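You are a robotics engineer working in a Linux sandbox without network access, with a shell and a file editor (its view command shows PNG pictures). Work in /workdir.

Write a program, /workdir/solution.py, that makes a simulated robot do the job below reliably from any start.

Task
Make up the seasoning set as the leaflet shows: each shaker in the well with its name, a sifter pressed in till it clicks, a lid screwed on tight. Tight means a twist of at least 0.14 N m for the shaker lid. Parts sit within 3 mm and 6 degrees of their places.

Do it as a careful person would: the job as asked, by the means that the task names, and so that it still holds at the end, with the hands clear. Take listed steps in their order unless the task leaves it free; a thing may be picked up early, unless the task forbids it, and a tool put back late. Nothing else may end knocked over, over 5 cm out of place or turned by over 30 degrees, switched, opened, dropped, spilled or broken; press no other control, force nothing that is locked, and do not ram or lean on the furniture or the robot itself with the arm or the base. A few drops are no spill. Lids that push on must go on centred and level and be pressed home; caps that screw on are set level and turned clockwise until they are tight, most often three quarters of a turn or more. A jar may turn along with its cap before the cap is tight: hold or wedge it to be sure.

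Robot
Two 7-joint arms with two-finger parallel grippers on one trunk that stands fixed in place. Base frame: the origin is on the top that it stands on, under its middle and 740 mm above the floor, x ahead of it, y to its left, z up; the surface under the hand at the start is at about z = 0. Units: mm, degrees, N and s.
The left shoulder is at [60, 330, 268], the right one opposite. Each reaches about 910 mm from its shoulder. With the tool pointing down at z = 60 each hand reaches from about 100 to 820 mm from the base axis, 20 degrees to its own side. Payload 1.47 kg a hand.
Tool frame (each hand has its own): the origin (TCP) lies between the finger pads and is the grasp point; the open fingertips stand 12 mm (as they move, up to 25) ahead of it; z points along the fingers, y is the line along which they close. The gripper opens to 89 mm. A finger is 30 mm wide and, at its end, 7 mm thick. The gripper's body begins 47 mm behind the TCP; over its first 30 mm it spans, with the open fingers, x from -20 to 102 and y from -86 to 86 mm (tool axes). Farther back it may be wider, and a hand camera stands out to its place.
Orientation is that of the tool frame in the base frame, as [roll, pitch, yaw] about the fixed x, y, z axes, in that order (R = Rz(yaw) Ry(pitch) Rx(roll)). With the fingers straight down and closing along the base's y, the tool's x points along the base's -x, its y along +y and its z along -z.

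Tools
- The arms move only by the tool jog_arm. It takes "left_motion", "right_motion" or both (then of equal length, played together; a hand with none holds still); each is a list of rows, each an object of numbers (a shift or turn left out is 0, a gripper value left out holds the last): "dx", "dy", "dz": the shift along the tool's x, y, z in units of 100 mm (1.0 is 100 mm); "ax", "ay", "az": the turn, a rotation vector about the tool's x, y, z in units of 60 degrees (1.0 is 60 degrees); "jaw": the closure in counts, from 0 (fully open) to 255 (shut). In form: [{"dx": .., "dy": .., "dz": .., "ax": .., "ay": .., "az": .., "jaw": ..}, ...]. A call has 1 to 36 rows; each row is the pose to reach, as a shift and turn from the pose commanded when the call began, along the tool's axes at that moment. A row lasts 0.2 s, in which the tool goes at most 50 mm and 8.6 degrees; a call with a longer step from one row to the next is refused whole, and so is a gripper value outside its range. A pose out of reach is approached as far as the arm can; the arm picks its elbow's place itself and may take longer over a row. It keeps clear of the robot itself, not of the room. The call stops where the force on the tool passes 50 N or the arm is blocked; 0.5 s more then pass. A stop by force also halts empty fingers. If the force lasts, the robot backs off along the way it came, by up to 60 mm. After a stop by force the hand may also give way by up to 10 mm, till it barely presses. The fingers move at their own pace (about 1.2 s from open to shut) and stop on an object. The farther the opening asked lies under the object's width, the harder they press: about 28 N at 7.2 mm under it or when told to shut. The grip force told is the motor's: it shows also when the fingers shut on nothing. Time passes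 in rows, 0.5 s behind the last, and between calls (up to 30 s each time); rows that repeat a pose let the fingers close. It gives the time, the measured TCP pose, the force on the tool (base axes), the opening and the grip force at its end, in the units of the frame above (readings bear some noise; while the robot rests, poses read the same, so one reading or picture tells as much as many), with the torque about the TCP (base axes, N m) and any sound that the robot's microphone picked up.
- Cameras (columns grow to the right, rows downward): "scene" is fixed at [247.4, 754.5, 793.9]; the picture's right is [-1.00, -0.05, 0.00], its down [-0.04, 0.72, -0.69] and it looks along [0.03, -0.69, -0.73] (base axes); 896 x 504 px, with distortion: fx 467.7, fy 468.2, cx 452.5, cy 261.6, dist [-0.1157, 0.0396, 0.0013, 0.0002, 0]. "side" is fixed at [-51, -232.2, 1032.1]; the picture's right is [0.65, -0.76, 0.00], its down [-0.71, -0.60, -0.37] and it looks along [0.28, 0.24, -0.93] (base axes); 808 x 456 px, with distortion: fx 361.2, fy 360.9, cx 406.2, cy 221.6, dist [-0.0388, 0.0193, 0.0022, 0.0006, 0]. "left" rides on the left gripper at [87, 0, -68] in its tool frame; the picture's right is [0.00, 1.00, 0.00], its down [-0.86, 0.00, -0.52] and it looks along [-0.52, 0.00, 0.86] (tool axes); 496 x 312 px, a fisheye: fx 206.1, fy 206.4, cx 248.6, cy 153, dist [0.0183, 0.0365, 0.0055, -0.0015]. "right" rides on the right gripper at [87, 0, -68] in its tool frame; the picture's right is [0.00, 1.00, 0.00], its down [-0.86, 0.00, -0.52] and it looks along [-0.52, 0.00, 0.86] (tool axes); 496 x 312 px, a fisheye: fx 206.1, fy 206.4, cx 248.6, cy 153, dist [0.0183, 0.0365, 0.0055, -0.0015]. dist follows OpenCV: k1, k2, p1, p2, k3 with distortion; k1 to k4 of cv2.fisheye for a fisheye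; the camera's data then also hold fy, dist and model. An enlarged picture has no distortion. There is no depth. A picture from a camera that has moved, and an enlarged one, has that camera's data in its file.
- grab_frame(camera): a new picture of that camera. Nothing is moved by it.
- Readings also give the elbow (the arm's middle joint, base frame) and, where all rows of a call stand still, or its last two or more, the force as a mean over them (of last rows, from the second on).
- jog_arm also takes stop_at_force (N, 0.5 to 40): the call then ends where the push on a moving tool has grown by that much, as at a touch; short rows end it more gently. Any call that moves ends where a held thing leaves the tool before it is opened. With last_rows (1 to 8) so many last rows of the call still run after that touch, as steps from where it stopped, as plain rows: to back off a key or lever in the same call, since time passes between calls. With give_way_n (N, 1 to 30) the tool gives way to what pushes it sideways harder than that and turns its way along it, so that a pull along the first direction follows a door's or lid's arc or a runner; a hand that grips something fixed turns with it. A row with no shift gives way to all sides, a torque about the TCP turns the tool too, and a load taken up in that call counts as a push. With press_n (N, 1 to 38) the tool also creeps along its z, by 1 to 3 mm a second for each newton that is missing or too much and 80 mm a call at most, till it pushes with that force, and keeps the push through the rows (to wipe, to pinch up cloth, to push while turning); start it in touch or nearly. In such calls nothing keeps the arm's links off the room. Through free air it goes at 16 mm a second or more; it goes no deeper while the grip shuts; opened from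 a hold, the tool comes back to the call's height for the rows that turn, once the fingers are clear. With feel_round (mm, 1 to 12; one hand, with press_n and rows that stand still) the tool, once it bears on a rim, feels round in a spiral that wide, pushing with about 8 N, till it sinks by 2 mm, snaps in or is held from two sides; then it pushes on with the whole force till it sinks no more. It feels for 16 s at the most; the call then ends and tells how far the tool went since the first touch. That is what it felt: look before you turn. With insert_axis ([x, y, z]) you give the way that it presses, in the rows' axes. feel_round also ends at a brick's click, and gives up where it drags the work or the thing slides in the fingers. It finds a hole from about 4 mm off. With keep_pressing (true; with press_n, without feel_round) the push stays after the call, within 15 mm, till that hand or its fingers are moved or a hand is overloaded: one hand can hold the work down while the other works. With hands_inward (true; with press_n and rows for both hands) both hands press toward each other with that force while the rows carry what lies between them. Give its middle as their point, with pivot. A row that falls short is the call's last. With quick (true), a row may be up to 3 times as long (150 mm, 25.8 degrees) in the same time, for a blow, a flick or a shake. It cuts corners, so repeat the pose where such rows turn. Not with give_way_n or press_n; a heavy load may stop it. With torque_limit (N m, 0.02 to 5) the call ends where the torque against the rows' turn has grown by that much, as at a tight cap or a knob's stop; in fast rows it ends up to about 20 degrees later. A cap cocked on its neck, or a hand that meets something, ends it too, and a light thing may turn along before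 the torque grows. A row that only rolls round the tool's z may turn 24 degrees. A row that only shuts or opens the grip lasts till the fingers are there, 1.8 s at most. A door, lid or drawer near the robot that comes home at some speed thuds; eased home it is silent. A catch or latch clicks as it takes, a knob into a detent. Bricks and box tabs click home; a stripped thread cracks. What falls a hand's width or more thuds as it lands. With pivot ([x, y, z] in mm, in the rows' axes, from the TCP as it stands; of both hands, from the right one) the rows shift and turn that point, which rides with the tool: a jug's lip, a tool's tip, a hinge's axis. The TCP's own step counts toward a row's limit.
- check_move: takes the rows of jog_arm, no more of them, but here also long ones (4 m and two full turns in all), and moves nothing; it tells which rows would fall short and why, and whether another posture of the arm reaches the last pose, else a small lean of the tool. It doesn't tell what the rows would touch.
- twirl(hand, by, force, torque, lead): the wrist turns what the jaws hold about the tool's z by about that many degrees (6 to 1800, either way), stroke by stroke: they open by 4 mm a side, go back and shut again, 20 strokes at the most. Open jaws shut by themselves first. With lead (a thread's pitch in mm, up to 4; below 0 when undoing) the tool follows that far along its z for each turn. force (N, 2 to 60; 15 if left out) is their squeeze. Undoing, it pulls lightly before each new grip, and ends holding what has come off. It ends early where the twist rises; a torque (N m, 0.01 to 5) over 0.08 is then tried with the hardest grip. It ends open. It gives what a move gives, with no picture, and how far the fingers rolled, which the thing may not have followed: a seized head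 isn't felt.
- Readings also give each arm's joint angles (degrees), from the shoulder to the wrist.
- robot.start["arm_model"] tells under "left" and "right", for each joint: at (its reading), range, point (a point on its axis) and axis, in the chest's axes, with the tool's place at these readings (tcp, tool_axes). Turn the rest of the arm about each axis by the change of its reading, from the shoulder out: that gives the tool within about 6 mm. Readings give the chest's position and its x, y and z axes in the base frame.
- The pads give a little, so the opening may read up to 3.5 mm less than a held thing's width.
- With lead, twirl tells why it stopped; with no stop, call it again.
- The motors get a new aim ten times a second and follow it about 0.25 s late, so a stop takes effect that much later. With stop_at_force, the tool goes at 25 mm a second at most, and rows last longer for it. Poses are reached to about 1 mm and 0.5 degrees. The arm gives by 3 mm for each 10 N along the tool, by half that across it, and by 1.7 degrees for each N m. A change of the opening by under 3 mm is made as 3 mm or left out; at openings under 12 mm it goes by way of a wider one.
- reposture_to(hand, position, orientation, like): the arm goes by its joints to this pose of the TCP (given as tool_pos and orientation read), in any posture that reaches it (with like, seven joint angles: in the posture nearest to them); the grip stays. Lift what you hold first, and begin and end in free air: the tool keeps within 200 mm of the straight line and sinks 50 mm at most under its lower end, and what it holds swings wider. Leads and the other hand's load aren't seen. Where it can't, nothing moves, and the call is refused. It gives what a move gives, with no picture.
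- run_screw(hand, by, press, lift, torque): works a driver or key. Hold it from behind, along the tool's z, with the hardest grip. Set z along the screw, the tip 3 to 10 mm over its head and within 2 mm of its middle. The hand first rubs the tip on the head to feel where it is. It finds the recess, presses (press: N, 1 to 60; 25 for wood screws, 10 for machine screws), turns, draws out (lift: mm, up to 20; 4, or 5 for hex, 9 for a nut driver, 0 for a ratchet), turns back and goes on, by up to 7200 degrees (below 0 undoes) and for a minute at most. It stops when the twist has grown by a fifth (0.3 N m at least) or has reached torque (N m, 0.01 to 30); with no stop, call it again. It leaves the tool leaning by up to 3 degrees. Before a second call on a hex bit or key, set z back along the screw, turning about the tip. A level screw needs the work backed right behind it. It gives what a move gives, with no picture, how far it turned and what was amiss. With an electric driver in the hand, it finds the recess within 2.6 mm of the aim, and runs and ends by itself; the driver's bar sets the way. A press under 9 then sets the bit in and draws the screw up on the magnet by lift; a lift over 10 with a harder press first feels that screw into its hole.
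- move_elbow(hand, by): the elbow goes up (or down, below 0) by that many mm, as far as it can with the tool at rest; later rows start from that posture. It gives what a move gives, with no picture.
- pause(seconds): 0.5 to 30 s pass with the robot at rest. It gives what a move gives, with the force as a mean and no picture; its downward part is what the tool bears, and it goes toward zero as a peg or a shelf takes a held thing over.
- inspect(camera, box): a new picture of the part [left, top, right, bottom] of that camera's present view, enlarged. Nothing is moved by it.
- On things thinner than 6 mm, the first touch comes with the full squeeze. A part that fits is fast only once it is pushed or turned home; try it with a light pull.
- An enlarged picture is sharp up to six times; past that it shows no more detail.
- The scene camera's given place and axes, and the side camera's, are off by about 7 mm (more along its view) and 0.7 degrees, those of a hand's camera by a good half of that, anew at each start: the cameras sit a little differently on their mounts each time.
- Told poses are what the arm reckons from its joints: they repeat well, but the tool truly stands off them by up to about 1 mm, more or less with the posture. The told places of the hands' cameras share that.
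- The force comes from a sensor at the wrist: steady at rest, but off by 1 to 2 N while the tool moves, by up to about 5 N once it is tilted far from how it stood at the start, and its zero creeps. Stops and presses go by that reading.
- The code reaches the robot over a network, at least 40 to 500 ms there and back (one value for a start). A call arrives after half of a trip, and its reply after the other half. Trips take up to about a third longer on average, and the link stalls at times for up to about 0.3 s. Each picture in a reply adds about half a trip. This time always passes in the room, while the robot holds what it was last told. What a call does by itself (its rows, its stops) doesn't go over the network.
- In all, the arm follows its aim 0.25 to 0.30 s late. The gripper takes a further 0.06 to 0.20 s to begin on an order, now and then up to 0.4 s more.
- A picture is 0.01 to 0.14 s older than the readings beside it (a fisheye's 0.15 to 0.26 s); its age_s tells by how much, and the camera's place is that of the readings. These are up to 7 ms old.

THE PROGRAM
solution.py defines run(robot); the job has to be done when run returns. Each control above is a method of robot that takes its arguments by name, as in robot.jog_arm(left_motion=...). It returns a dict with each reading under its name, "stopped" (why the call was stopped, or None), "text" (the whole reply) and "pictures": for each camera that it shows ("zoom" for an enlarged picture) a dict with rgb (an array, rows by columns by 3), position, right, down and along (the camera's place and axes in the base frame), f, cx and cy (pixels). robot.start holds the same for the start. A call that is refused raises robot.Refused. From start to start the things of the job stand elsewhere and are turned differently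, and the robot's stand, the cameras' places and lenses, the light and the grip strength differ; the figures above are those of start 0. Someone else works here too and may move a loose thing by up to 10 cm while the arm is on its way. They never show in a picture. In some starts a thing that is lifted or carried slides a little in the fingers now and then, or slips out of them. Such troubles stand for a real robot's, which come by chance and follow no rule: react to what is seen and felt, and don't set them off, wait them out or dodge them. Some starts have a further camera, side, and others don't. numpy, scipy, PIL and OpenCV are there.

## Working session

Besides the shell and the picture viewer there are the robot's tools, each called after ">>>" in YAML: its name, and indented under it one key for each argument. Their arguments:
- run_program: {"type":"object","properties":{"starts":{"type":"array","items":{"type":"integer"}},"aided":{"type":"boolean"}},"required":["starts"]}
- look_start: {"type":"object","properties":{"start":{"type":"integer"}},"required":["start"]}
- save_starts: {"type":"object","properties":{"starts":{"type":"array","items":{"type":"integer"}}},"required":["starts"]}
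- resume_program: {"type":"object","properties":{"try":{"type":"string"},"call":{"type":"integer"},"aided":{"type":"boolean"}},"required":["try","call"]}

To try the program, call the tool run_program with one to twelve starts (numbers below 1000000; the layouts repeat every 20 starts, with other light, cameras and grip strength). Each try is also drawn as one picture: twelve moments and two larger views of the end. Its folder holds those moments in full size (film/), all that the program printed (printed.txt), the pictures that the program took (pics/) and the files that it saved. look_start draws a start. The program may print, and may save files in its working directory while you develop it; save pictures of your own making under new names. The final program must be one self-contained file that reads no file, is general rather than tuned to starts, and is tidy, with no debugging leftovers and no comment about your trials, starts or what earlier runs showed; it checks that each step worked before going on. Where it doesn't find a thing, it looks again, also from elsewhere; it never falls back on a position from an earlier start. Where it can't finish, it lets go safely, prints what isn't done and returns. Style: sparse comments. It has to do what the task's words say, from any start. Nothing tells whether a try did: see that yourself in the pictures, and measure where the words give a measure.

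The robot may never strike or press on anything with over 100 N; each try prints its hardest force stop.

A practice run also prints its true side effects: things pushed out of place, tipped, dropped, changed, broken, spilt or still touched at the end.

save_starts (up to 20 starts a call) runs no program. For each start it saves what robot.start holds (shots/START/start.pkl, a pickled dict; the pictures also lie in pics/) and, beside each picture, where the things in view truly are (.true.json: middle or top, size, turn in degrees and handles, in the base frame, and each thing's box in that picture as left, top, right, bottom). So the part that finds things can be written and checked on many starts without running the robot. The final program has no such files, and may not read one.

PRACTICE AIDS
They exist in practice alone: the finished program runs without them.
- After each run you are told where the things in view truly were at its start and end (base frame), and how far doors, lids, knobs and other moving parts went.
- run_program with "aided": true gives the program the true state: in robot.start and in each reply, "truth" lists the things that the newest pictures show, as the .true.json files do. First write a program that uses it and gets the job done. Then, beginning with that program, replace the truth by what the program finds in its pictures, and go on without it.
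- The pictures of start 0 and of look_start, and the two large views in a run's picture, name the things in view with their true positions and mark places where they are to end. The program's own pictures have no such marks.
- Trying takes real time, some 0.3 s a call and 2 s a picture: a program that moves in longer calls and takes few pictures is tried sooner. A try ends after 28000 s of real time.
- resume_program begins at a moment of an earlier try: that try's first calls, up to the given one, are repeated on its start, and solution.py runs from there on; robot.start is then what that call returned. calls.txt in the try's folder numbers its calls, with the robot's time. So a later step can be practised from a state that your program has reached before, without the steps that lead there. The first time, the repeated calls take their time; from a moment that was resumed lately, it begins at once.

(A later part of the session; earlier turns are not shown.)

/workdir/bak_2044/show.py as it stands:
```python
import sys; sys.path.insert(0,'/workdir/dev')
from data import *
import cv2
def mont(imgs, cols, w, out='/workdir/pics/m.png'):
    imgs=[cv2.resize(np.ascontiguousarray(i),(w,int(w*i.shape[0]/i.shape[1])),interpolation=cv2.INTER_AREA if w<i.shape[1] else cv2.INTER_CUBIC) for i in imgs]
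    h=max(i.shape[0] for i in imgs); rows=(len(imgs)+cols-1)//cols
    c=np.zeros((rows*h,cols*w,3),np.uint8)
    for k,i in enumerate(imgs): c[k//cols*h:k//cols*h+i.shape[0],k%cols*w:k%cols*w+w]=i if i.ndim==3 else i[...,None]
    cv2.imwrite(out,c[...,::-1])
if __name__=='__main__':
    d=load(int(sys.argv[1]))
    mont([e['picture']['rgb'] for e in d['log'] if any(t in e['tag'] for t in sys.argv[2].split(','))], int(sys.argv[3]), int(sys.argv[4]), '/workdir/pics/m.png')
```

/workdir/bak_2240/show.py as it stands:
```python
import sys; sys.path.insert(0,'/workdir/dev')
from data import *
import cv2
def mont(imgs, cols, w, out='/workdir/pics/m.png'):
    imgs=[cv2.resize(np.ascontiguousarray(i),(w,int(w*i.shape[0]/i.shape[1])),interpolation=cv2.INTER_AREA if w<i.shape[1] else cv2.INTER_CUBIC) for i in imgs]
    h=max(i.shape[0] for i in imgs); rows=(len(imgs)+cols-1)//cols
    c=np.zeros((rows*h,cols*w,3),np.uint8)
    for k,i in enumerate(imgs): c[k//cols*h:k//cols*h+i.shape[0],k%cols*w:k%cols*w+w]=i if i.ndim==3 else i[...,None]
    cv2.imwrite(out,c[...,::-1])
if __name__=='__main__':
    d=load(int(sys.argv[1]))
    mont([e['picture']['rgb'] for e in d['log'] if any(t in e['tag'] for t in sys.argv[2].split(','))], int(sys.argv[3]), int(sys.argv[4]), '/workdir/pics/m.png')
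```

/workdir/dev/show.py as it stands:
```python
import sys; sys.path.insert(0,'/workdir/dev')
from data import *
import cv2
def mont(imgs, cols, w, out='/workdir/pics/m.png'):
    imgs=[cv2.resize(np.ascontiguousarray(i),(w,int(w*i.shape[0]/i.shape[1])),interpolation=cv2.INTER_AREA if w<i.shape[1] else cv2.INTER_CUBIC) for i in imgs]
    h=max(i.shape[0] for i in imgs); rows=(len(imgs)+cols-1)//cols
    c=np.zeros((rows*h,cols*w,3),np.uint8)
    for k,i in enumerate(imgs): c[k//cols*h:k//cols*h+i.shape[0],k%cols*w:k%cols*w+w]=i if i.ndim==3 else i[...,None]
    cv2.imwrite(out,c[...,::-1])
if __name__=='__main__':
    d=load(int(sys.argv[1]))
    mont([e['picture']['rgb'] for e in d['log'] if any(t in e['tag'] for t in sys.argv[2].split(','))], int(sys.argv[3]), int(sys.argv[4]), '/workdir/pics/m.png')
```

>>> run_program:
  starts: [368,369,370,371,372,373,374,375,376,377,378,379]

```text
start 368: the program ran to its end; ended at 1203 s after 738 calls; force stops 0; side effects: none; picture: runs/045_start368/film.png
truly, at the start (base frame, mm): seasoning block middle [219.0, 202.0, 15.0], turned -87.0 degrees; garlic shaker middle [322.0, 554.0, 46.0], turned -58.0 degrees; paprika shaker middle [241.0, 523.0, 46.0], turned -4.0 degrees; basil shaker middle [259.0, 437.0, 46.0], turned -95.0 degrees; pepper shaker middle [171.0, 573.0, 46.0], turned 106.0 degrees; sifter middle [153.0, -43.0, 16.0], turned 90.0 degrees; sifter middle [153.0, -115.0, 16.0], turned 90.0 degrees; sifter middle [191.0, -169.0, 16.0], turned 14.0 degrees; sifter middle [225.0, -115.0, 16.0], turned 90.0 degrees; shaker lid middle [85.0, -215.0, 10.0], turned -155.0 degrees; shaker lid middle [345.0, -205.0, 16.0], turned 24.0 degrees; shaker lid middle [284.0, 3.0,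 17.0], turned -174.0 degrees; shaker lid middle [184.0, -236.0, 16.0], turned -64.0 degrees; seasoning set leaflet middle [480.0, 274.0, 133.0], turned -84.0 degrees; lid board middle [225.0, -115.0, 5.0], turned -90.0 degrees; shaker board middle [220.0, 489.0, 5.0], turned -98.0 degrees
truly, at the end (base frame, mm): seasoning block middle [219.0, 202.0, 15.0], turned -87.0 degrees; garlic shaker middle [226.0, 315.0, 46.0], turned 93.0 degrees; paprika shaker middle [230.0, 240.0, 46.0], turned 3.0 degrees; basil shaker middle [233.0, 165.0, 46.0], turned 94.0 degrees; pepper shaker middle [237.0, 91.0, 46.0], turned 4.0 degrees; sifter middle [226.0, 315.0, 81.0], turned -57.0 degrees; sifter middle [233.0, 165.0, 81.0], turned -57.0 degrees; sifter middle [237.0, 91.0, 81.0], turned 139.0 degrees; sifter middle [230.0, 240.0, 81.0], turned -116.0 degrees; shaker lid middle [237.0, 91.0, 80.0], turned 80.0 degrees; shaker lid middle [226.0, 315.0, 80.0], turned -30.0 degrees; shaker lid middle [230.0, 240.0, 80.0], turned -138.0 degrees; shaker lid middle [233.0, 165.0, 80.0], turned -131.0 degrees; basil plant middle [525.0, -411.0, 125.0], turned -90.0 degrees; shaker board middle [220.0, 489.0, 5.0], turned -98.0 degrees; seasoning set leaflet middle [480.0, 274.0, 133.0], turned -84.0 degrees
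the lid is not where it was thought to be

start 369: the program ran to its end; ended at 1866 s after 1206 calls; force stops 0; side effects: se sifter3 on the floor; picture: runs/045_start369/film.png
truly, at the start (base frame, mm): seasoning block middle [264.0, 136.0, 15.0], turned -91.0 degrees; garlic shaker middle [344.0, 507.0, 46.0], turned -115.0 degrees; paprika shaker middle [208.0, 462.0, 46.0], turned 156.0 degrees; basil shaker middle [339.0, 370.0, 46.0], turned -124.0 degrees; pepper shaker middle [248.0, 360.0, 46.0], turned 162.0 degrees; sifter middle [203.0, -93.0, 16.0], turned 90.0 degrees; sifter middle [214.0, -202.0, 16.0], turned -141.0 degrees; sifter middle [336.0, -227.0, 16.0], turned -82.0 degrees; sifter middle [359.0, -152.0, 16.0], turned 94.0 degrees; shaker lid middle [161.0, -273.0, 15.0], turned -130.0 degrees; shaker lid middle [248.0, -273.0, 20.0], turned 69.0 degrees; shaker lid middle [342.0, -70.0, 20.0], turned -46.0 degrees; shaker lid middle [346.0, -285.0, 17.0], turned 91.0 degrees; seasoning set leaflet middle [510.0, 203.0, 133.0], turned -85.0 degrees; lid board middle [275.0, -165.0, 5.0], turned -90.0 degrees; basil plant middle [575.0, -461.0, 125.0], turned -90.0 degrees
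truly, at the end (base frame, mm): seasoning block middle [264.0, 136.0, 15.0], turned -91.0 degrees; garlic shaker middle [278.0, 248.0, 46.0], turned 89.0 degrees; paprika shaker middle [277.0, 173.0, 46.0], turned -92.0 degrees; basil shaker middle [276.0, 98.0, 46.0], turned 0.0 degrees; pepper shaker middle [274.0, 23.0, 46.0], turned 88.0 degrees; sifter middle [278.0, 248.0, 81.0], turned -15.0 degrees; sifter middle [277.0, 173.0, 81.0], turned 88.0 degrees; sifter middle [276.0, 98.0, 81.0], turned 180.0 degrees; sifter middle [31.0, -384.0, -734.0], turned 59.0 degrees; shaker lid middle [161.0, -273.0, 15.0], turned -130.0 degrees; shaker lid middle [276.0, 98.0, 80.0], turned -87.0 degrees; shaker lid middle [278.0, 248.0, 80.0], turned 135.0 degrees; shaker lid middle [277.0, 173.0, 80.0], turned -19.0 degrees; basil plant middle [575.0, -461.0, 125.0], turned -90.0 degrees; shaker board middle [267.0, 437.0, 5.0], turned -89.0 degrees; lid board middle [275.0, -165.0, 5.0], turned -90.0 degrees
the sifter has slipped out of the fingers
the sifter has slipped out of the fingers
the lid is not where it was thought to be
the lid is not where it was thought to be
the lid is not where it was thought to be
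the lid is not where it was thought to be
the left arm finds no way to [-113. -334.  192.]
the lid is not where it was thought to be
the sifter is not where it was thought to be
the fingers did not get round the sifter
the fingers did not get round the sifter
the fingers did not get round the sifter
the lid is not where it was thought to be
the left arm finds no way to [ -93. -320.  192.]
the lid is not where it was thought to be
the sifter is not where it was thought to be
the fingers did not get round the sifter
the fingers did not get round the sifter
the fingers did not get round the sifter
the lid is not where it was thought to be
the lid is not where it was thought to be
the sifter is not where it was thought to be
the fingers did not get round the sifter
the fingers did not get round the sifter
the fingers did not get round the sifter
the sifter is not where it was thought to be
the lid is not where it was thought to be
the left arm finds no way to [ -72. -390.  156.]
the lid is not where it was thought to be
the sifter is not where it was thought to be
the fingers did not get round the sifter
the fingers did not get round the sifter
the fingers did not get round the sifter
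the lid is not where it was thought to be
not done: the pepper sifter
not done: the pepper lid

start 370: the program ran to its end; ended at 1424 s after 661 calls; force stops 0; side effects: none; picture: runs/045_start370/film.png
truly, at the start (base frame, mm): seasoning block middle [299.0, 193.0, 15.0], turned -85.0 degrees; garlic shaker middle [337.0, 568.0, 46.0], turned -1.0 degrees; paprika shaker middle [274.0, 473.0, 46.0], turned 14.0 degrees; basil shaker middle [391.0, 391.0, 46.0], turned -75.0 degrees; pepper shaker middle [348.0, 502.0, 46.0], turned -68.0 degrees; sifter middle [253.0, -43.0, 16.0], turned 90.0 degrees; sifter middle [253.0, -218.0, 16.0], turned -115.0 degrees; sifter middle [311.0, -50.0, 16.0], turned 155.0 degrees; sifter middle [328.0, -166.0, 16.0], turned 37.0 degrees; shaker lid middle [181.0, -221.0, 10.0], turned -76.0 degrees; shaker lid middle [400.0, -112.0, 20.0], turned 156.0 degrees; shaker lid middle [390.0, -7.0, 20.0], turned 176.0 degrees; shaker lid middle [386.0, -230.0, 19.0], turned -91.0 degrees; seasoning set leaflet middle [571.0, 238.0, 133.0], turned -83.0 degrees; lid board middle [325.0, -115.0, 5.0], turned -90.0 degrees
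truly, at the end (base frame, mm): seasoning block middle [299.0, 193.0, 15.0], turned -85.0 degrees; garlic shaker middle [300.0, 306.0, 46.0], turned 96.0 degrees; paprika shaker middle [307.0, 232.0, 46.0], turned -176.0 degrees; basil shaker middle [314.0, 157.0, 46.0], turned 94.0 degrees; pepper shaker middle [322.0, 83.0, 46.0], turned -85.0 degrees; sifter middle [307.0, 232.0, 81.0], turned 48.0 degrees; sifter middle [322.0, 83.0, 81.0], turned 110.0 degrees; sifter middle [300.0, 306.0, 81.0], turned 6.0 degrees; sifter middle [314.0, 157.0, 81.0], turned 153.0 degrees; shaker lid middle [314.0, 157.0, 80.0], turned 117.0 degrees; shaker lid middle [300.0, 306.0, 80.0], turned -14.0 degrees; shaker lid middle [307.0, 232.0, 80.0], turned -63.0 degrees; shaker lid middle [322.0, 83.0, 80.0], turned 11.0 degrees; shaker board middle [320.0, 480.0, 5.0], turned -90.0 degrees; basil plant middle [625.0, -411.0, 125.0], turned -90.0 degrees; lid board middle [325.0, -115.0, 5.0], turned -90.0 degrees
the fingers did not get round the lid
the lid is not where it was thought to be

start 371: the program ran to its end; ended at 1387 s after 714 calls; force stops 0; side effects: none; picture: runs/045_start371/film.png
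truly, at the start (base frame, mm): seasoning block middle [299.0, 97.0, 15.0], turned -91.0 degrees; garlic shaker middle [355.0, 450.0, 46.0], turned -151.0 degrees; paprika shaker middle [248.0, 532.0, 21.0], turned -154.0 degrees; basil shaker middle [398.0, 314.0, 46.0], turned 62.0 degrees; pepper shaker middle [294.0, 305.0, 46.0], turned 41.0 degrees; sifter middle [253.0, -143.0, 16.0], turned 90.0 degrees; sifter middle [248.0, -254.0, 16.0], turned 86.0 degrees; sifter middle [325.0, -143.0, 16.0], turned 90.0 degrees; sifter middle [325.0, -215.0, 16.0], turned 90.0 degrees; shaker lid middle [183.0, -321.0, 10.0], turned -171.0 degrees; shaker lid middle [274.0, -336.0, 16.0], turned 117.0 degrees; shaker lid middle [383.0, -139.0, 20.0], turned -33.0 degrees; shaker lid middle [398.0, -334.0, 17.0], turned -154.0 degrees; basil plant middle [625.0, -511.0, 125.0], turned -90.0 degrees; seasoning set leaflet middle [568.0, 153.0, 133.0], turned -89.0 degrees; lid board middle [325.0, -215.0, 5.0], turned -90.0 degrees
truly, at the end (base frame, mm): seasoning block middle [299.0, 97.0, 15.0], turned -91.0 degrees; garlic shaker middle [313.0, 209.0, 46.0], turned -2.0 degrees; paprika shaker middle [312.0, 134.0, 46.0], turned 0.0 degrees; basil shaker middle [310.0, 60.0, 46.0], turned -2.0 degrees; pepper shaker middle [309.0, -15.0, 46.0], turned 88.0 degrees; sifter middle [313.0, 209.0, 81.0], turned -106.0 degrees; sifter middle [309.0, -15.0, 81.0], turned 177.0 degrees; sifter middle [312.0, 134.0, 81.0], turned -106.0 degrees; sifter middle [310.0, 60.0, 81.0], turned -167.0 degrees; shaker lid middle [309.0, -15.0, 80.0], turned -130.0 degrees; shaker lid middle [310.0, 60.0, 80.0], turned -160.0 degrees; shaker lid middle [313.0, 209.0, 80.0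], turned -152.0 degrees; shaker lid middle [312.0, 134.0, 80.0], turned -178.0 degrees; lid board middle [325.0, -215.0, 5.0], turned -90.0 degrees; shaker board middle [320.0, 380.0, 5.0], turned -90.0 degrees; basil plant middle [625.0, -511.0, 125.0], turned -90.0 degrees
the lid has slipped out of the fingers

start 372: the program ran to its end; ended at 1248 s after 705 calls; force stops 0; side effects: none; picture: runs/045_start372/film.png
truly, at the start (base frame, mm): seasoning block middle [319.0, 53.0, 15.0], turned -88.0 degrees; garlic shaker middle [383.0, 406.0, 46.0], turned 80.0 degrees; paprika shaker middle [472.0, 244.0, 29.0], turned 89.0 degrees; basil shaker middle [364.0, 330.0, 46.0], turned 82.0 degrees; pepper shaker middle [279.0, 252.0, 46.0], turned 123.0 degrees; sifter middle [253.0, -193.0, 16.0], turned 90.0 degrees; sifter middle [253.0, -265.0, 16.0], turned 90.0 degrees; sifter middle [346.0, -149.0, 12.0], turned -168.0 degrees; sifter middle [326.0, -362.0, 16.0], turned 1.0 degrees; shaker lid middle [188.0, -308.0, 10.0], turned -109.0 degrees; shaker lid middle [414.0, -334.0, 20.0], turned 45.0 degrees; shaker lid middle [419.0, -237.0, 20.0], turned 54.0 degrees; shaker lid middle [334.0, -295.0, 20.0], turned -152.0 degrees; seasoning set leaflet middle [582.0, 44.0, 133.0], turned -95.0 degrees; lid board middle [325.0, -265.0, 5.0], turned -90.0 degrees; basil plant middle [625.0, -561.0, 125.0], turned -90.0 degrees
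truly, at the end (base frame, mm): seasoning block middle [319.0, 53.0, 15.0], turned -88.0 degrees; garlic shaker middle [326.0, 166.0, 46.0], turned 3.0 degrees; paprika shaker middle [330.0, 91.0, 46.0], turned 93.0 degrees; basil shaker middle [332.0, 16.0, 46.0], turned -86.0 degrees; pepper shaker middle [336.0, -59.0, 46.0], turned 93.0 degrees; sifter middle [326.0, 166.0, 81.0], turned 63.0 degrees; sifter middle [332.0, 16.0, 81.0], turned -146.0 degrees; sifter middle [336.0, -59.0, 81.0], turned -31.0 degrees; sifter middle [330.0, 91.0, 81.0], turned -117.0 degrees; shaker lid middle [336.0, -59.0, 80.0], turned -30.0 degrees; shaker lid middle [330.0, 91.0, 80.0], turned -17.0 degrees; shaker lid middle [326.0, 166.0, 80.0], turned 120.0 degrees; shaker lid middle [332.0, 16.0, 80.0], turned 101.0 degrees; lid board middle [325.0, -265.0, 5.0], turned -90.0 degrees; shaker board middle [320.0, 330.0, 5.0], turned -90.0 degrees; basil plant middle [625.0, -561.0, 125.0], turned -90.0 degrees
the basil did not go in

start 373: the program ran to its end; ended at 2624 s after 1532 calls; force stops 0; side effects: none; picture: runs/045_start373/film.png
truly, at the start (base frame, mm): seasoning block middle [259.0, 155.0, 15.0], turned -93.0 degrees; garlic shaker middle [417.0, 511.0, 21.0], turned 93.0 degrees; paprika shaker middle [203.0, 575.0, 21.0], turned 0.0 degrees; basil shaker middle [299.0, 354.0, 46.0], turned 113.0 degrees; pepper shaker middle [259.0, 464.0, 46.0], turned -101.0 degrees; sifter middle [80.0, 10.0, 6.0], turned -82.0 degrees; sifter middle [203.0, -165.0, 16.0], turned 90.0 degrees; sifter middle [292.0, -78.0, 16.0], turned -77.0 degrees; sifter middle [285.0, -142.0, 16.0], turned -134.0 degrees; shaker lid middle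 [169.0, -241.0, 20.0], turned -156.0 degrees; shaker lid middle [271.0, -254.0, 20.0], turned 161.0 degrees; shaker lid middle [378.0, -80.0, 20.0], turned 80.0 degrees; shaker lid middle [362.0, -214.0, 20.0], turned 100.0 degrees; seasoning set leaflet middle [513.0, 227.0, 133.0], turned -83.0 degrees; lid board middle [275.0, -165.0, 5.0], turned -90.0 degrees; shaker board middle [270.0, 430.0, 5.0], turned -90.0 degrees
truly, at the end (base frame, mm): seasoning block middle [259.0, 155.0, 15.0], turned -93.0 degrees; garlic shaker middle [453.0, -299.0, 21.0], turned -95.0 degrees; paprika shaker middle [273.0, 191.0, 46.0], turned -4.0 degrees; basil shaker middle [269.0, 117.0, 46.0], turned 177.0 degrees; pepper shaker middle [264.0, 42.0, 46.0], turned 177.0 degrees; sifter middle [264.0, 42.0, 81.0], turned -18.0 degrees; sifter middle [273.0, 191.0, 81.0], turned 87.0 degrees; sifter middle [450.0, -334.0, 21.0], turned 175.0 degrees; sifter middle [269.0, 117.0, 81.0], turned 12.0 degrees; shaker lid middle [264.0, 42.0, 80.0], turned 87.0 degrees; shaker lid middle [269.0, 117.0, 80.0], turned 83.0 degrees; shaker lid middle [512.0, -382.0, 21.0], turned 4.0 degrees; shaker lid middle [273.0, 191.0, 80.0], turned -154.0 degrees; basil plant middle [575.0, -461.0, 125.0], turned -90.0 degrees; shaker board middle [270.0, 430.0, 5.0], turned -90.0 degrees; lid board middle [275.0, -165.0, 5.0], turned -90.0 degrees
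the pepper has slipped out of the fingers
the lid did not go in
the place for the garlic lid was not where it had been
the place for the garlic lid was not where it had been
the place for the garlic lid was not where it had been
the lid is not where it was thought to be
the lid is not where it was thought to be
the lid is not where it was thought to be
the lid is not where it was thought to be
the lid is not where it was thought to be
the shakers beside a gap are not seen clearly
the fingers did not get round the lid
the fingers did not get round the lid
the fingers did not get round the lid
the fingers did not get round the lid
the lid is not where it was thought to be
the lid is not where it was thought to be
the lid is not where it was thought to be
the lid is not where it was thought to be
the lid is not where it was thought to be
the lid is not where it was thought to be
the lid is not where it was thought to be
the sifter is not where it was thought to be
the lid is not where it was thought to be
the shakers beside a gap are not seen clearly
the fingers did not get round the lid
the fingers did not get round the lid
there is no pose for it
there is no pose for it
there is no pose for it
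not done: the garlic lid

start 374: the program ran to its end; ended at 996 s after 607 calls; force stops 0; side effects: none; picture: runs/045_start374/film.png
truly, at the start (base frame, mm): seasoning block middle [312.0, 105.0, 15.0], turned -84.0 degrees; garlic shaker middle [388.0, 464.0, 46.0], turned -91.0 degrees; paprika shaker middle [281.0, 423.0, 46.0], turned 113.0 degrees; basil shaker middle [424.0, 389.0, 43.0], turned -44.0 degrees; pepper shaker middle [268.0, 358.0, 46.0], turned -92.0 degrees; sifter middle [253.0, -143.0, 16.0], turned 90.0 degrees; sifter middle [253.0, -215.0, 16.0], turned 90.0 degrees; sifter middle [367.0, -212.0, 16.0], turned -143.0 degrees; sifter middle [289.0, -288.0, 16.0], turned -93.0 degrees; shaker lid middle [228.0, -294.0, 20.0], turned 30.0 degrees; shaker lid middle [434.0, -209.0, 20.0], turned -61.0 degrees; shaker lid middle [313.0, -119.0, 20.0], turned 96.0 degrees; shaker lid middle [420.0, -330.0, 17.0], turned -146.0 degrees; seasoning set leaflet middle [564.0, 96.0, 133.0], turned -89.0 degrees; basil plant middle [625.0, -511.0, 125.0], turned -90.0 degrees; lid board middle [325.0, -215.0, 5.0], turned -90.0 degrees
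truly, at the end (base frame, mm): seasoning block middle [312.0, 105.0, 15.0], turned -84.0 degrees; garlic shaker middle [312.0, 217.0, 46.0], turned 96.0 degrees; paprika shaker middle [321.0, 143.0, 46.0], turned 7.0 degrees; basil shaker middle [328.0, 68.0, 46.0], turned -85.0 degrees; pepper shaker middle [336.0, -6.0, 46.0], turned 6.0 degrees; sifter middle [312.0, 217.0, 81.0], turned -144.0 degrees; sifter middle [328.0, 68.0, 81.0], turned 6.0 degrees; sifter middle [321.0, 143.0, 81.0], turned -173.0 degrees; sifter middle [336.0, -6.0, 81.0], turned -114.0 degrees; shaker lid middle [328.0, 68.0, 80.0], turned -169.0 degrees; shaker lid middle [321.0, 143.0, 80.0], turned -67.0 degrees; shaker lid middle [312.0, 217.0, 80.0], turned 125.0 degrees; shaker lid middle [336.0, -6.0, 80.0], turned 74.0 degrees; lid board middle [325.0, -215.0, 5.0], turned -90.0 degrees; shaker board middle [313.0, 405.0, 5.0], turned -88.0 degrees; basil plant middle [625.0, -511.0, 125.0], turned -90.0 degrees

start 375: the program ran to its end; ended at 1256 s after 699 calls; force stops 0; side effects: none; picture: runs/045_start375/film.png
truly, at the start (base frame, mm): seasoning block middle [305.0, 90.0, 15.0], turned -90.0 degrees; garlic shaker middle [429.0, 268.0, 21.0], turned -55.0 degrees; paprika shaker middle [254.0, 418.0, 46.0], turned -115.0 degrees; basil shaker middle [317.0, 333.0, 46.0], turned 79.0 degrees; pepper shaker middle [249.0, 528.0, 21.0], turned 97.0 degrees; sifter middle [253.0, -143.0, 16.0], turned 90.0 degrees; sifter middle [265.0, -249.0, 16.0], turned 94.0 degrees; sifter middle [306.0, -171.0, 16.0], turned 180.0 degrees; sifter middle [428.0, -302.0, 16.0], turned -18.0 degrees; shaker lid middle [199.0, -311.0, 15.0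], turned 53.0 degrees; shaker lid middle [325.0, -319.0, 20.0], turned 147.0 degrees; shaker lid middle [403.0, -96.0, 17.0], turned 24.0 degrees; shaker lid middle [444.0, -191.0, 17.0], turned 67.0 degrees; seasoning set leaflet middle [582.0, 120.0, 133.0], turned -91.0 degrees; lid board middle [325.0, -215.0, 5.0], turned -90.0 degrees; basil plant middle [625.0, -511.0, 125.0], turned -90.0 degrees
truly, at the end (base frame, mm): seasoning block middle [305.0, 90.0, 15.0], turned -90.0 degrees; garlic shaker middle [317.0, 203.0, 46.0], turned -1.0 degrees; paprika shaker middle [317.0, 127.0, 46.0], turned 1.0 degrees; basil shaker middle [317.0, 53.0, 46.0], turned 1.0 degrees; pepper shaker middle [317.0, -23.0, 46.0], turned 1.0 degrees; sifter middle [317.0, 203.0, 81.0], turned -91.0 degrees; sifter middle [317.0, -23.0, 81.0], turned 61.0 degrees; sifter middle [317.0, 53.0, 81.0], turned -44.0 degrees; sifter middle [317.0, 127.0, 81.0], turned -73.0 degrees; shaker lid middle [317.0, -23.0, 80.0], turned -29.0 degrees; shaker lid middle [317.0, 203.0, 80.0], turned 60.0 degrees; shaker lid middle [317.0, 53.0, 80.0], turned 105.0 degrees; shaker lid middle [317.0, 127.0, 80.0], turned 67.0 degrees; lid board middle [325.0, -215.0, 5.0], turned -90.0 degrees; shaker board middle [305.0, 394.0, 5.0], turned -81.0 degrees; basil plant middle [625.0, -511.0, 125.0], turned -90.0 degrees
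the fingers did not get round the sifter
the sifter is not where it was thought to be

start 376: the program ran to its end; ended at 1055 s after 611 calls; force stops 0; side effects: none; picture: runs/045_start376/film.png
truly, at the start (base frame, mm): seasoning block middle [314.0, 195.0, 15.0], turned -88.0 degrees; garlic shaker middle [410.0, 399.0, 46.0], turned -35.0 degrees; paprika shaker middle [254.0, 547.0, 46.0], turned -57.0 degrees; basil shaker middle [339.0, 449.0, 46.0], turned -114.0 degrees; pepper shaker middle [274.0, 434.0, 46.0], turned -94.0 degrees; sifter middle [253.0, -43.0, 16.0], turned 90.0 degrees; sifter middle [253.0, -115.0, 16.0], turned 90.0 degrees; sifter middle [391.0, -172.0, 16.0], turned -173.0 degrees; sifter middle [325.0, -115.0, 16.0], turned 90.0 degrees; shaker lid middle [205.0, -194.0, 17.0], turned -177.0 degrees; shaker lid middle [281.0, -171.0, 20.0], turned 14.0 degrees; shaker lid middle [390.0, -16.0, 20.0], turned 24.0 degrees; shaker lid middle [322.0, -31.0, 20.0], turned 87.0 degrees; seasoning set leaflet middle [574.0, 273.0, 133.0], turned -90.0 degrees; lid board middle [325.0, -115.0, 5.0], turned -90.0 degrees; basil plant middle [625.0, -411.0, 125.0], turned -90.0 degrees
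truly, at the end (base frame, mm): seasoning block middle [314.0, 195.0, 15.0], turned -88.0 degrees; garlic shaker middle [322.0, 308.0, 46.0], turned -87.0 degrees; paprika shaker middle [325.0, 232.0, 46.0], turned 93.0 degrees; basil shaker middle [327.0, 157.0, 46.0], turned 91.0 degrees; pepper shaker middle [330.0, 82.0, 46.0], turned -89.0 degrees; sifter middle [327.0, 157.0, 81.0], turned -133.0 degrees; sifter middle [322.0, 308.0, 81.0], turned 18.0 degrees; sifter middle [330.0, 82.0, 81.0], turned 1.0 degrees; sifter middle [325.0, 232.0, 81.0], turned -102.0 degrees; shaker lid middle [330.0, 82.0, 80.0], turned -179.0 degrees; shaker lid middle [327.0, 157.0, 80.0], turned 11.0 degrees; shaker lid middle [325.0, 232.0, 80.0], turned -131.0 degrees; shaker lid middle [322.0, 308.0, 80.0], turned 81.0 degrees; shaker board middle [320.0, 480.0, 5.0], turned -90.0 degrees; basil plant middle [625.0, -411.0, 125.0], turned -90.0 degrees; lid board middle [325.0, -115.0, 5.0], turned -90.0 degrees
the fingers did not get round the lid
the lid is not where it was thought to be

start 377: the program ran to its end; ended at 1344 s after 717 calls; force stops 0; side effects: none; picture: runs/045_start377/film.png
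truly, at the start (base frame, mm): seasoning block middle [255.0, 190.0, 15.0], turned -90.0 degrees; garlic shaker middle [394.0, 486.0, 37.0], turned 79.0 degrees; paprika shaker middle [218.0, 475.0, 46.0], turned 71.0 degrees; basil shaker middle [345.0, 337.0, 21.0], turned -175.0 degrees; pepper shaker middle [221.0, 400.0, 46.0], turned -18.0 degrees; sifter middle [203.0, -43.0, 16.0], turned 90.0 degrees; sifter middle [112.0, -189.0, 6.0], turned 166.0 degrees; sifter middle [282.0, -8.0, 16.0], turned -50.0 degrees; sifter middle [254.0, -140.0, 16.0], turned -74.0 degrees; shaker lid middle [187.0, -177.0, 20.0], turned 147.0 degrees; shaker lid middle [311.0, -197.0, 20.0], turned 88.0 degrees; shaker lid middle [373.0, -44.0, 20.0], turned -35.0 degrees; shaker lid middle [376.0, -143.0, 20.0], turned 106.0 degrees; seasoning set leaflet middle [511.0, 276.0, 133.0], turned -89.0 degrees; lid board middle [275.0, -115.0, 5.0], turned -90.0 degrees; shaker board middle [258.0, 479.0, 5.0], turned -83.0 degrees
truly, at the end (base frame, mm): seasoning block middle [255.0, 190.0, 15.0], turned -90.0 degrees; garlic shaker middle [267.0, 303.0, 46.0], turned -89.0 degrees; paprika shaker middle [267.0, 228.0, 46.0], turned 179.0 degrees; basil shaker middle [267.0, 152.0, 46.0], turned 90.0 degrees; pepper shaker middle [267.0, 77.0, 46.0], turned -179.0 degrees; sifter middle [267.0, 228.0, 81.0], turned 44.0 degrees; sifter middle [267.0, 77.0, 81.0], turned 76.0 degrees; sifter middle [267.0, 152.0, 81.0], turned -135.0 degrees; sifter middle [267.0, 303.0, 81.0], turned 91.0 degrees; shaker lid middle [267.0, 152.0, 80.0], turned 31.0 degrees; shaker lid middle [267.0, 77.0, 80.0], turned 38.0 degrees; shaker lid middle [267.0, 303.0, 80.0], turned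 -67.0 degrees; shaker lid middle [267.0, 228.0, 80.0], turned 85.0 degrees; basil plant middle [575.0, -411.0, 125.0], turned -90.0 degrees; shaker board middle [258.0, 479.0, 5.0], turned -83.0 degrees; lid board middle [275.0, -115.0, 5.0], turned -90.0 degrees
the pepper has slipped out of the fingers

start 378: the program ran to its end; ended at 990 s after 608 calls; force stops 0; side effects: none; picture: runs/045_start378/film.png
truly, at the start (base frame, mm): seasoning block middle [305.0, 90.0, 15.0], turned -90.0 degrees; garlic shaker middle [349.0, 449.0, 46.0], turned 74.0 degrees; paprika shaker middle [255.0, 461.0, 46.0], turned -89.0 degrees; basil shaker middle [375.0, 304.0, 46.0], turned 30.0 degrees; pepper shaker middle [287.0, 300.0, 46.0], turned 123.0 degrees; sifter middle [253.0, -143.0, 16.0], turned 90.0 degrees; sifter middle [179.0, -295.0, 6.0], turned -90.0 degrees; sifter middle [332.0, -114.0, 16.0], turned -177.0 degrees; sifter middle [342.0, -210.0, 16.0], turned 165.0 degrees; shaker lid middle [253.0, -287.0, 20.0], turned 90.0 degrees; shaker lid middle [357.0, -303.0, 20.0], turned -9.0 degrees; shaker lid middle [395.0, -109.0, 20.0], turned -23.0 degrees; shaker lid middle [397.0, -215.0, 20.0], turned 90.0 degrees; seasoning set leaflet middle [575.0, 171.0, 133.0], turned -78.0 degrees; lid board middle [325.0, -215.0, 5.0], turned -90.0 degrees; shaker board middle [320.0, 380.0, 5.0], turned -90.0 degrees
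truly, at the end (base frame, mm): seasoning block middle [305.0, 90.0, 15.0], turned -90.0 degrees; garlic shaker middle [317.0, 202.0, 46.0], turned 0.0 degrees; paprika shaker middle [317.0, 128.0, 46.0], turned 89.0 degrees; basil shaker middle [317.0, 53.0, 46.0], turned 0.0 degrees; pepper shaker middle [317.0, -23.0, 46.0], turned -89.0 degrees; sifter middle [317.0, 128.0, 81.0], turned -61.0 degrees; sifter middle [317.0, -23.0, 81.0], turned -134.0 degrees; sifter middle [317.0, 202.0, 81.0], turned -45.0 degrees; sifter middle [317.0, 53.0, 81.0], turned 0.0 degrees; shaker lid middle [317.0, -23.0, 80.0], turned -88.0 degrees; shaker lid middle [317.0, 53.0, 80.0], turned 42.0 degrees; shaker lid middle [317.0, 202.0, 80.0], turned 44.0 degrees; shaker lid middle [317.0, 128.0, 80.0], turned -8.0 degrees; lid board middle [325.0, -215.0, 5.0], turned -90.0 degrees; shaker board middle [320.0, 380.0, 5.0], turned -90.0 degrees; basil plant middle [625.0, -511.0, 125.0], turned -90.0 degrees
the sifter did not go in

start 379: the program ran to its end; ended at 1427 s after 780 calls; force stops 0; side effects: none; picture: runs/045_start379/film.png
truly, at the start (base frame, mm): seasoning block middle [202.0, 204.0, 15.0], turned -101.0 degrees; garlic shaker middle [357.0, 506.0, 21.0], turned 162.0 degrees; paprika shaker middle [227.0, 555.0, 46.0], turned -102.0 degrees; basil shaker middle [262.0, 456.0, 46.0], turned -88.0 degrees; pepper shaker middle [167.0, 501.0, 46.0], turned 94.0 degrees; sifter middle [153.0, -43.0, 16.0], turned 90.0 degrees; sifter middle [153.0, -115.0, 16.0], turned 90.0 degrees; sifter middle [266.0, 1.0, 12.0], turned -147.0 degrees; sifter middle [242.0, -89.0, 16.0], turned 59.0 degrees; shaker lid middle [75.0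, -215.0, 10.0], turned -138.0 degrees; shaker lid middle [185.0, -194.0, 20.0], turned 103.0 degrees; shaker lid middle [314.0, -107.0, 20.0], turned -155.0 degrees; shaker lid middle [333.0, -190.0, 20.0], turned -1.0 degrees; seasoning set leaflet middle [482.0, 212.0, 133.0], turned -89.0 degrees; lid board middle [225.0, -115.0, 5.0], turned -90.0 degrees; basil plant middle [525.0, -411.0, 125.0], turned -90.0 degrees
truly, at the end (base frame, mm): seasoning block middle [202.0, 204.0, 15.0], turned -101.0 degrees; garlic shaker middle [236.0, 312.0, 46.0], turned 168.0 degrees; paprika shaker middle [221.0, 239.0, 46.0], turned -102.0 degrees; basil shaker middle [207.0, 165.0, 46.0], turned 78.0 degrees; pepper shaker middle [192.0, 91.0, 46.0], turned 169.0 degrees; sifter middle [221.0, 239.0, 81.0], turned -26.0 degrees; sifter middle [207.0, 165.0, 81.0], turned 78.0 degrees; sifter middle [192.0, 91.0, 81.0], turned -101.0 degrees; sifter middle [236.0, 312.0, 81.0], turned 48.0 degrees; shaker lid middle [192.0, 91.0, 80.0], turned -88.0 degrees; shaker lid middle [207.0, 165.0, 80.0], turned -3.0 degrees; shaker lid middle [221.0, 239.0, 80.0], turned -105.0 degrees; shaker lid middle [236.0, 312.0, 80.0], turned 72.0 degrees; basil plant middle [525.0, -411.0, 125.0], turned -90.0 degrees; shaker board middle [220.0, 480.0, 5.0], turned -90.0 degrees; lid board middle [225.0, -115.0, 5.0], turned -90.0 degrees
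the fingers did not get round the lid
the lid is not where it was thought to be
```

```bash
cd /workdir; ls runs/045_start373/pics | grep png | tr '\n' ' ' | cut -c1-3000; echo; grep -n twirl runs/045_start373/calls.txt; ls runs/045_start373/film
```

```text
000_left.png 000_right.png 000_scene.png 000_side.png 012_zoom.png 013_zoom.png 019_zoom.png 020_zoom.png 025_zoom.png 026_zoom.png 031_zoom.png 032_zoom.png 039_zoom.png 040_zoom.png 046_zoom.png 047_zoom.png 053_zoom.png 057_zoom.png 062_zoom.png 067_zoom.png 071_zoom.png 087_zoom.png 088_zoom.png 096_zoom.png 097_zoom.png 1001_zoom.png 1002_zoom.png 1005_zoom.png 1006_zoom.png 1011_zoom.png 1012_zoom.png 1016_zoom.png 1017_zoom.png 1021_zoom.png 1022_zoom.png 1025_zoom.png 1026_zoom.png 1032_zoom.png 1033_zoom.png 1037_zoom.png 1038_zoom.png 103_zoom.png 1042_zoom.png 1043_zoom.png 1046_zoom.png 1047_zoom.png 104_zoom.png 1051_zoom.png 1057_zoom.png 1063_zoom.png 1070_zoom.png 1073_zoom.png 1079_zoom.png 107_zoom.png 1087_zoom.png 108_zoom.png 1090_zoom.png 1095_zoom.png 1112_zoom.png 1116_zoom.png 1121_zoom.png 113_zoom.png 1140_zoom.png 1143_zoom.png 1148_zoom.png 1169_zoom.png 1172_zoom.png 1176_zoom.png 1194_zoom.png 1198_zoom.png 119_zoom.png 1202_zoom.png 1206_zoom.png 1209_zoom.png 1212_zoom.png 1216_zoom.png 1219_zoom.png 1223_zoom.png 1227_zoom.png 1232_zoom.png 123_zoom.png 1248_zoom.png 1251_zoom.png 1256_zoom.png 1260_zoom.png 1263_zoom.png 1266_zoom.png 1269_zoom.png 126_zoom.png 1273_zoom.png 1281_zoom.png 1302_zoom.png 1312_zoom.png 1317_zoom.png 131_zoom.png 1321_zoom.png 1325_zoom.png 1328_zoom.png 1331_zoom.png 1334_zoom.png 1340_zoom.png 1358_zoom.png 1361_zoom.png 1366_zoom.png 1383_zoom.png 1386_zoom.png 1390_zoom.png 1394_zoom.png 1397_zoom.png 1402_zoom.png 1408_zoom.png 1413_zoom.png 1422_zoom.png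 1423_zoom.png 1426_zoom.png 1427_zoom.png 142_zoom.png 1430_zoom.png 1431_zoom.png 1435_zoom.png 1436_zoom.png 1440_zoom.png 1441_zoom.png 1444_zoom.png 1445_zoom.png 1451_zoom.png 1452_zoom.png 1456_zoom.png 1457_zoom.png 145_zoom.png 1461_zoom.png 1462_zoom.png 1465_zoom.png 1466_zoom.png 1471_zoom.png 1475_zoom.png 1482_zoom.png 1485_zoom.png 1495_zoom.png 1498_zoom.png 1502_zoom.png 1503_zoom.png 1508_zoom.png 1509_zoom.png 1519_zoom.png 151_zoom.png 1520_zoom.png 1529_zoom.png 1530_zoom.png 1533_zoom.png 1534_zoom.png 1537_zoom.png 1538_zoom.png 1542_zoom.png 1543_zoom.png 1547_zoom.png 1548_zoom.png 1551_zoom.png 1552_zoom.png 1558_zoom.png 1559_zoom.png 1563_zoom.png 1564_zoom.png 1568_zoom.png 1569_zoom.png 1572_zoom.png 1573_zoom.png 1579_zoom.png 1582_zoom.png 1589_zoom.png 1592_zoom.png 1599_zoom.png 1602_zoom.png 163_zoom.png 167_zoom.png 170_zoom.png 173_zoom.png 178_zoom.png 181_zoom.png 186_zoom.png 200_zoom.png 201_zoom.png 220_zoom.png 223_zoom.png 229_zoom.png 240_zoom.png 241_zoom.png 259_zoom.png 262_zoom.png 268_zoom.png 286_zoom.png 290_zoom.png 295_zoom.png 306_zoom.png 307_zoom.png 324_zoom.png 327_zoom.png 331_zoom.png 356_zoom.png 359_zoom.png 364_zoom.png 387_zoom.png 392_zoom.png 397_zoom.png 413_zoom.png 414_zoom.png 427_zoom.png 430_zoom.png 434_zoom.png 447_zoom.png 448_zoom.png 473_zoom.png 476_zoom.png 482_zoom.png 495_zoom.png 496_zoom.png 523_zoom.png 526_zoom.png 530_zoom.png 540_zoom.png 54

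832:832 1339.6 s twirl
866:866 1433.8 s twirl
927:927 1568.9 s twirl
00_0s.png
01_47s.png
02_122s.png
03_231s.png
04_354s.png
05_677s.png
06_834s.png
07_1145s.png
08_1434s.png
09_1763s.png
10_2418s.png
11_2624s.png
```

View /workdir/runs/045_start373/film.png

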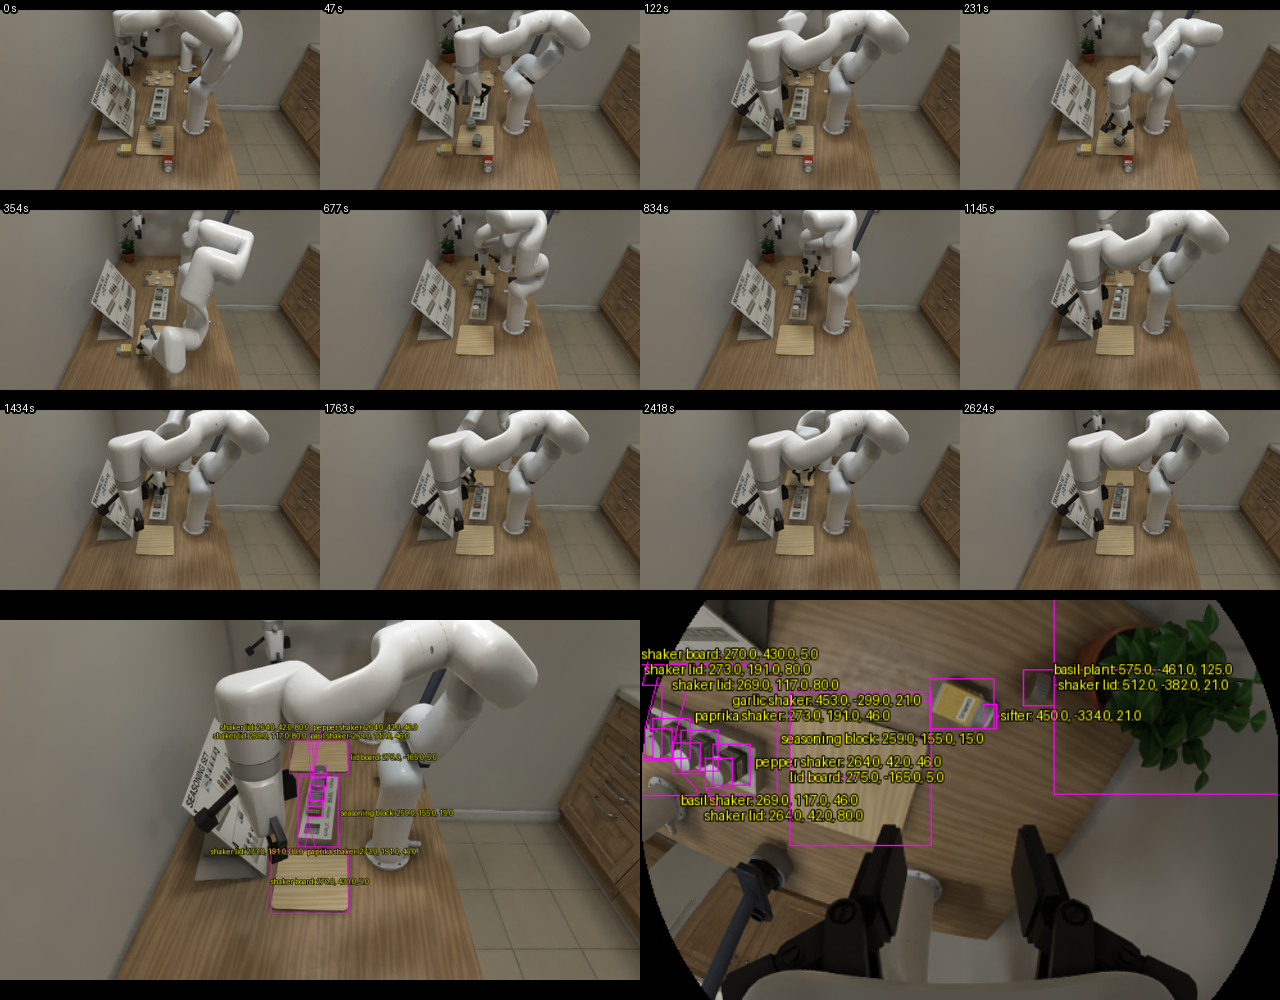

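```bash
cd /workdir/dev; ls ../runs/045_start373/pics | grep png | sed 's/_.*//' | sort -n | awk '$1>600 && $1<900' | tr '\n' ' '; echo; sed -n '660,800p' ../runs/045_start373/calls.txt | awk '{printf "%s:%s:%s ",$1,$2,substr($4,1,4)}'; echo; grep -n "def mont" -A10 lib.py show.py | head -20
```

```text
606 607 628 631 636 647 648 662 663 668 671 676 677 682 685 691 692 696 699 708 711 723 726 729 734 744 745 748 749 752 753 757 758 763 764 767 768 774 775 779 780 784 785 788 789 799 802 805 808 811 814 817 820 825 826 831 832 843 844 858 861 866 881 882 
660:1017.0:repo 661:1018.3:repo 662:1020.0:repo 663:1021.1:paus 664:1024.4:repo 665:1026.8:repo 666:1028.0:paus 667:1028.2:insp 668:1030.9:repo 669:1032.1:paus 670:1032.3:insp 671:1034.7:repo 672:1035.9:paus 673:1036.1:insp 674:1038.2:repo 675:1040.9:repo 676:1041.9:repo 677:1043.1:paus 678:1043.2:insp 679:1056.1:repo 680:1057.6:repo 681:1059.1:repo 682:1060.3:paus 683:1061.8:repo 684:1062.9:repo 685:1065.0:repo 686:1066.2:repo 687:1067.4:paus 688:1067.6:insp 689:1067.9:insp 690:1071.1:repo 691:1072.3:paus 692:1072.5:insp 693:1072.8:insp 694:1074.4:repo 695:1075.6:paus 696:1075.8:insp 697:1076.1:insp 698:1078.4:repo 699:1080.5:repo 700:1081.7:paus 701:1081.9:insp 702:1082.2:insp 703:1083.9:repo 704:1085.5:repo 705:1086.6:paus 706:1086.8:insp 707:1087.1:insp 708:1089.5:repo 709:1090.7:paus 710:1090.9:insp 711:1091.2:insp 712:1093.1:repo 713:1094.3:paus 714:1096.4:repo 715:1098.5:repo 716:1099.6:paus 717:1099.8:insp 718:1100.1:insp 719:1101.9:repo 720:1103.6:repo 721:1104.8:paus 722:1105.0:insp 723:1105.3:insp 724:1106.5:repo 725:1107.7:repo 726:1108.9:paus 727:1109.1:insp 728:1109.4:insp 729:1111.8:repo 730:1113.0:paus 731:1113.2:insp 732:1113.5:insp 733:1144.9:repo 734:1146.8:repo 735:1147.9:repo 736:1149.1:paus 737:1150.4:repo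 738:1151.8:repo 739:1153.0:repo 740:1154.2:paus 741:1154.3:insp 742:1157.0:repo 743:1158.2:paus 744:1158.3:insp 745:1162.0:repo 746:1163.2:paus 747:1163.4:insp 748:1166.0:repo 749:1167.2:paus 750:1167.4:insp 751:1170.1:repo 752:1171.3:paus 753:1171.5:insp 754:1174.2:repo 755:1175.4:paus 756:1175.6:insp 757:1180.3:repo 758:1181.4:paus 759:1181.6:insp 760:1184.3:repo 761:1185.5:paus 762:1185.7:insp 763:1189.7:repo 764:1191.8:repo 765:1193.0:paus 766:1194.7:jog_ 767:1194.9:insp 768:1195.2:insp 769:1198.0:repo 770:1200.4:repo 771:1201.6:paus 772:1202.5:jog_ 773:1202.7:insp 774:1203.1:insp 775:1206.4:jog_ 776:1207.9:jog_ 777:1209.6:jog_ 778:1211.5:jog_ 779:1213.3:jog_ 780:1216.1:repo 781:1218.8:repo 782:1219.9:paus 783:1220.8:jog_ 784:1221.0:insp 785:1221.4:insp 786:1224.7:jog_ 787:1226.0:jog_ 788:1227.7:jog_ 789:1229.5:jog_ 790:1231.2:jog_ 791:1238.7:repo 792:1240.3:repo 793:1242.0:repo 794:1243.5:repo 795:1244.7:paus 796:1247.4:repo 797:1249.4:repo 798:1250.6:paus 799:1250.7:insp 800:1253.5:repo 
show.py:4:def mont(imgs, cols, w, out='/workdir/pics/m.png'):
show.py-5-    imgs=[cv2.resize(np.ascontiguousarray(i),(w,int(w*i.shape[0]/i.shape[1])),interpolation=cv2.INTER_AREA if w<i.shape[1] else cv2.INTER_CUBIC) for i in imgs]
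show.py-6-    h=max(i.shape[0] for i in imgs); rows=(len(imgs)+cols-1)//cols
show.py-7-    c=np.zeros((rows*h,cols*w,3),np.uint8)
show.py-8-    for k,i in enumerate(imgs): c[k//cols*h:k//cols*h+i.shape[0],k%cols*w:k%cols*w+w]=i if i.ndim==3 else i[...,None]
show.py-9-    cv2.imwrite(out,c[...,::-1])
show.py-10-if __name__=='__main__':
show.py-11-    d=load(int(sys.argv[1]))
show.py-12-    mont([e['picture']['rgb'] for e in d['log'] if any(t in e['tag'] for t in sys.argv[2].split(','))], int(sys.argv[3]), int(sys.argv[4]), '/workdir/pics/m.png')
```

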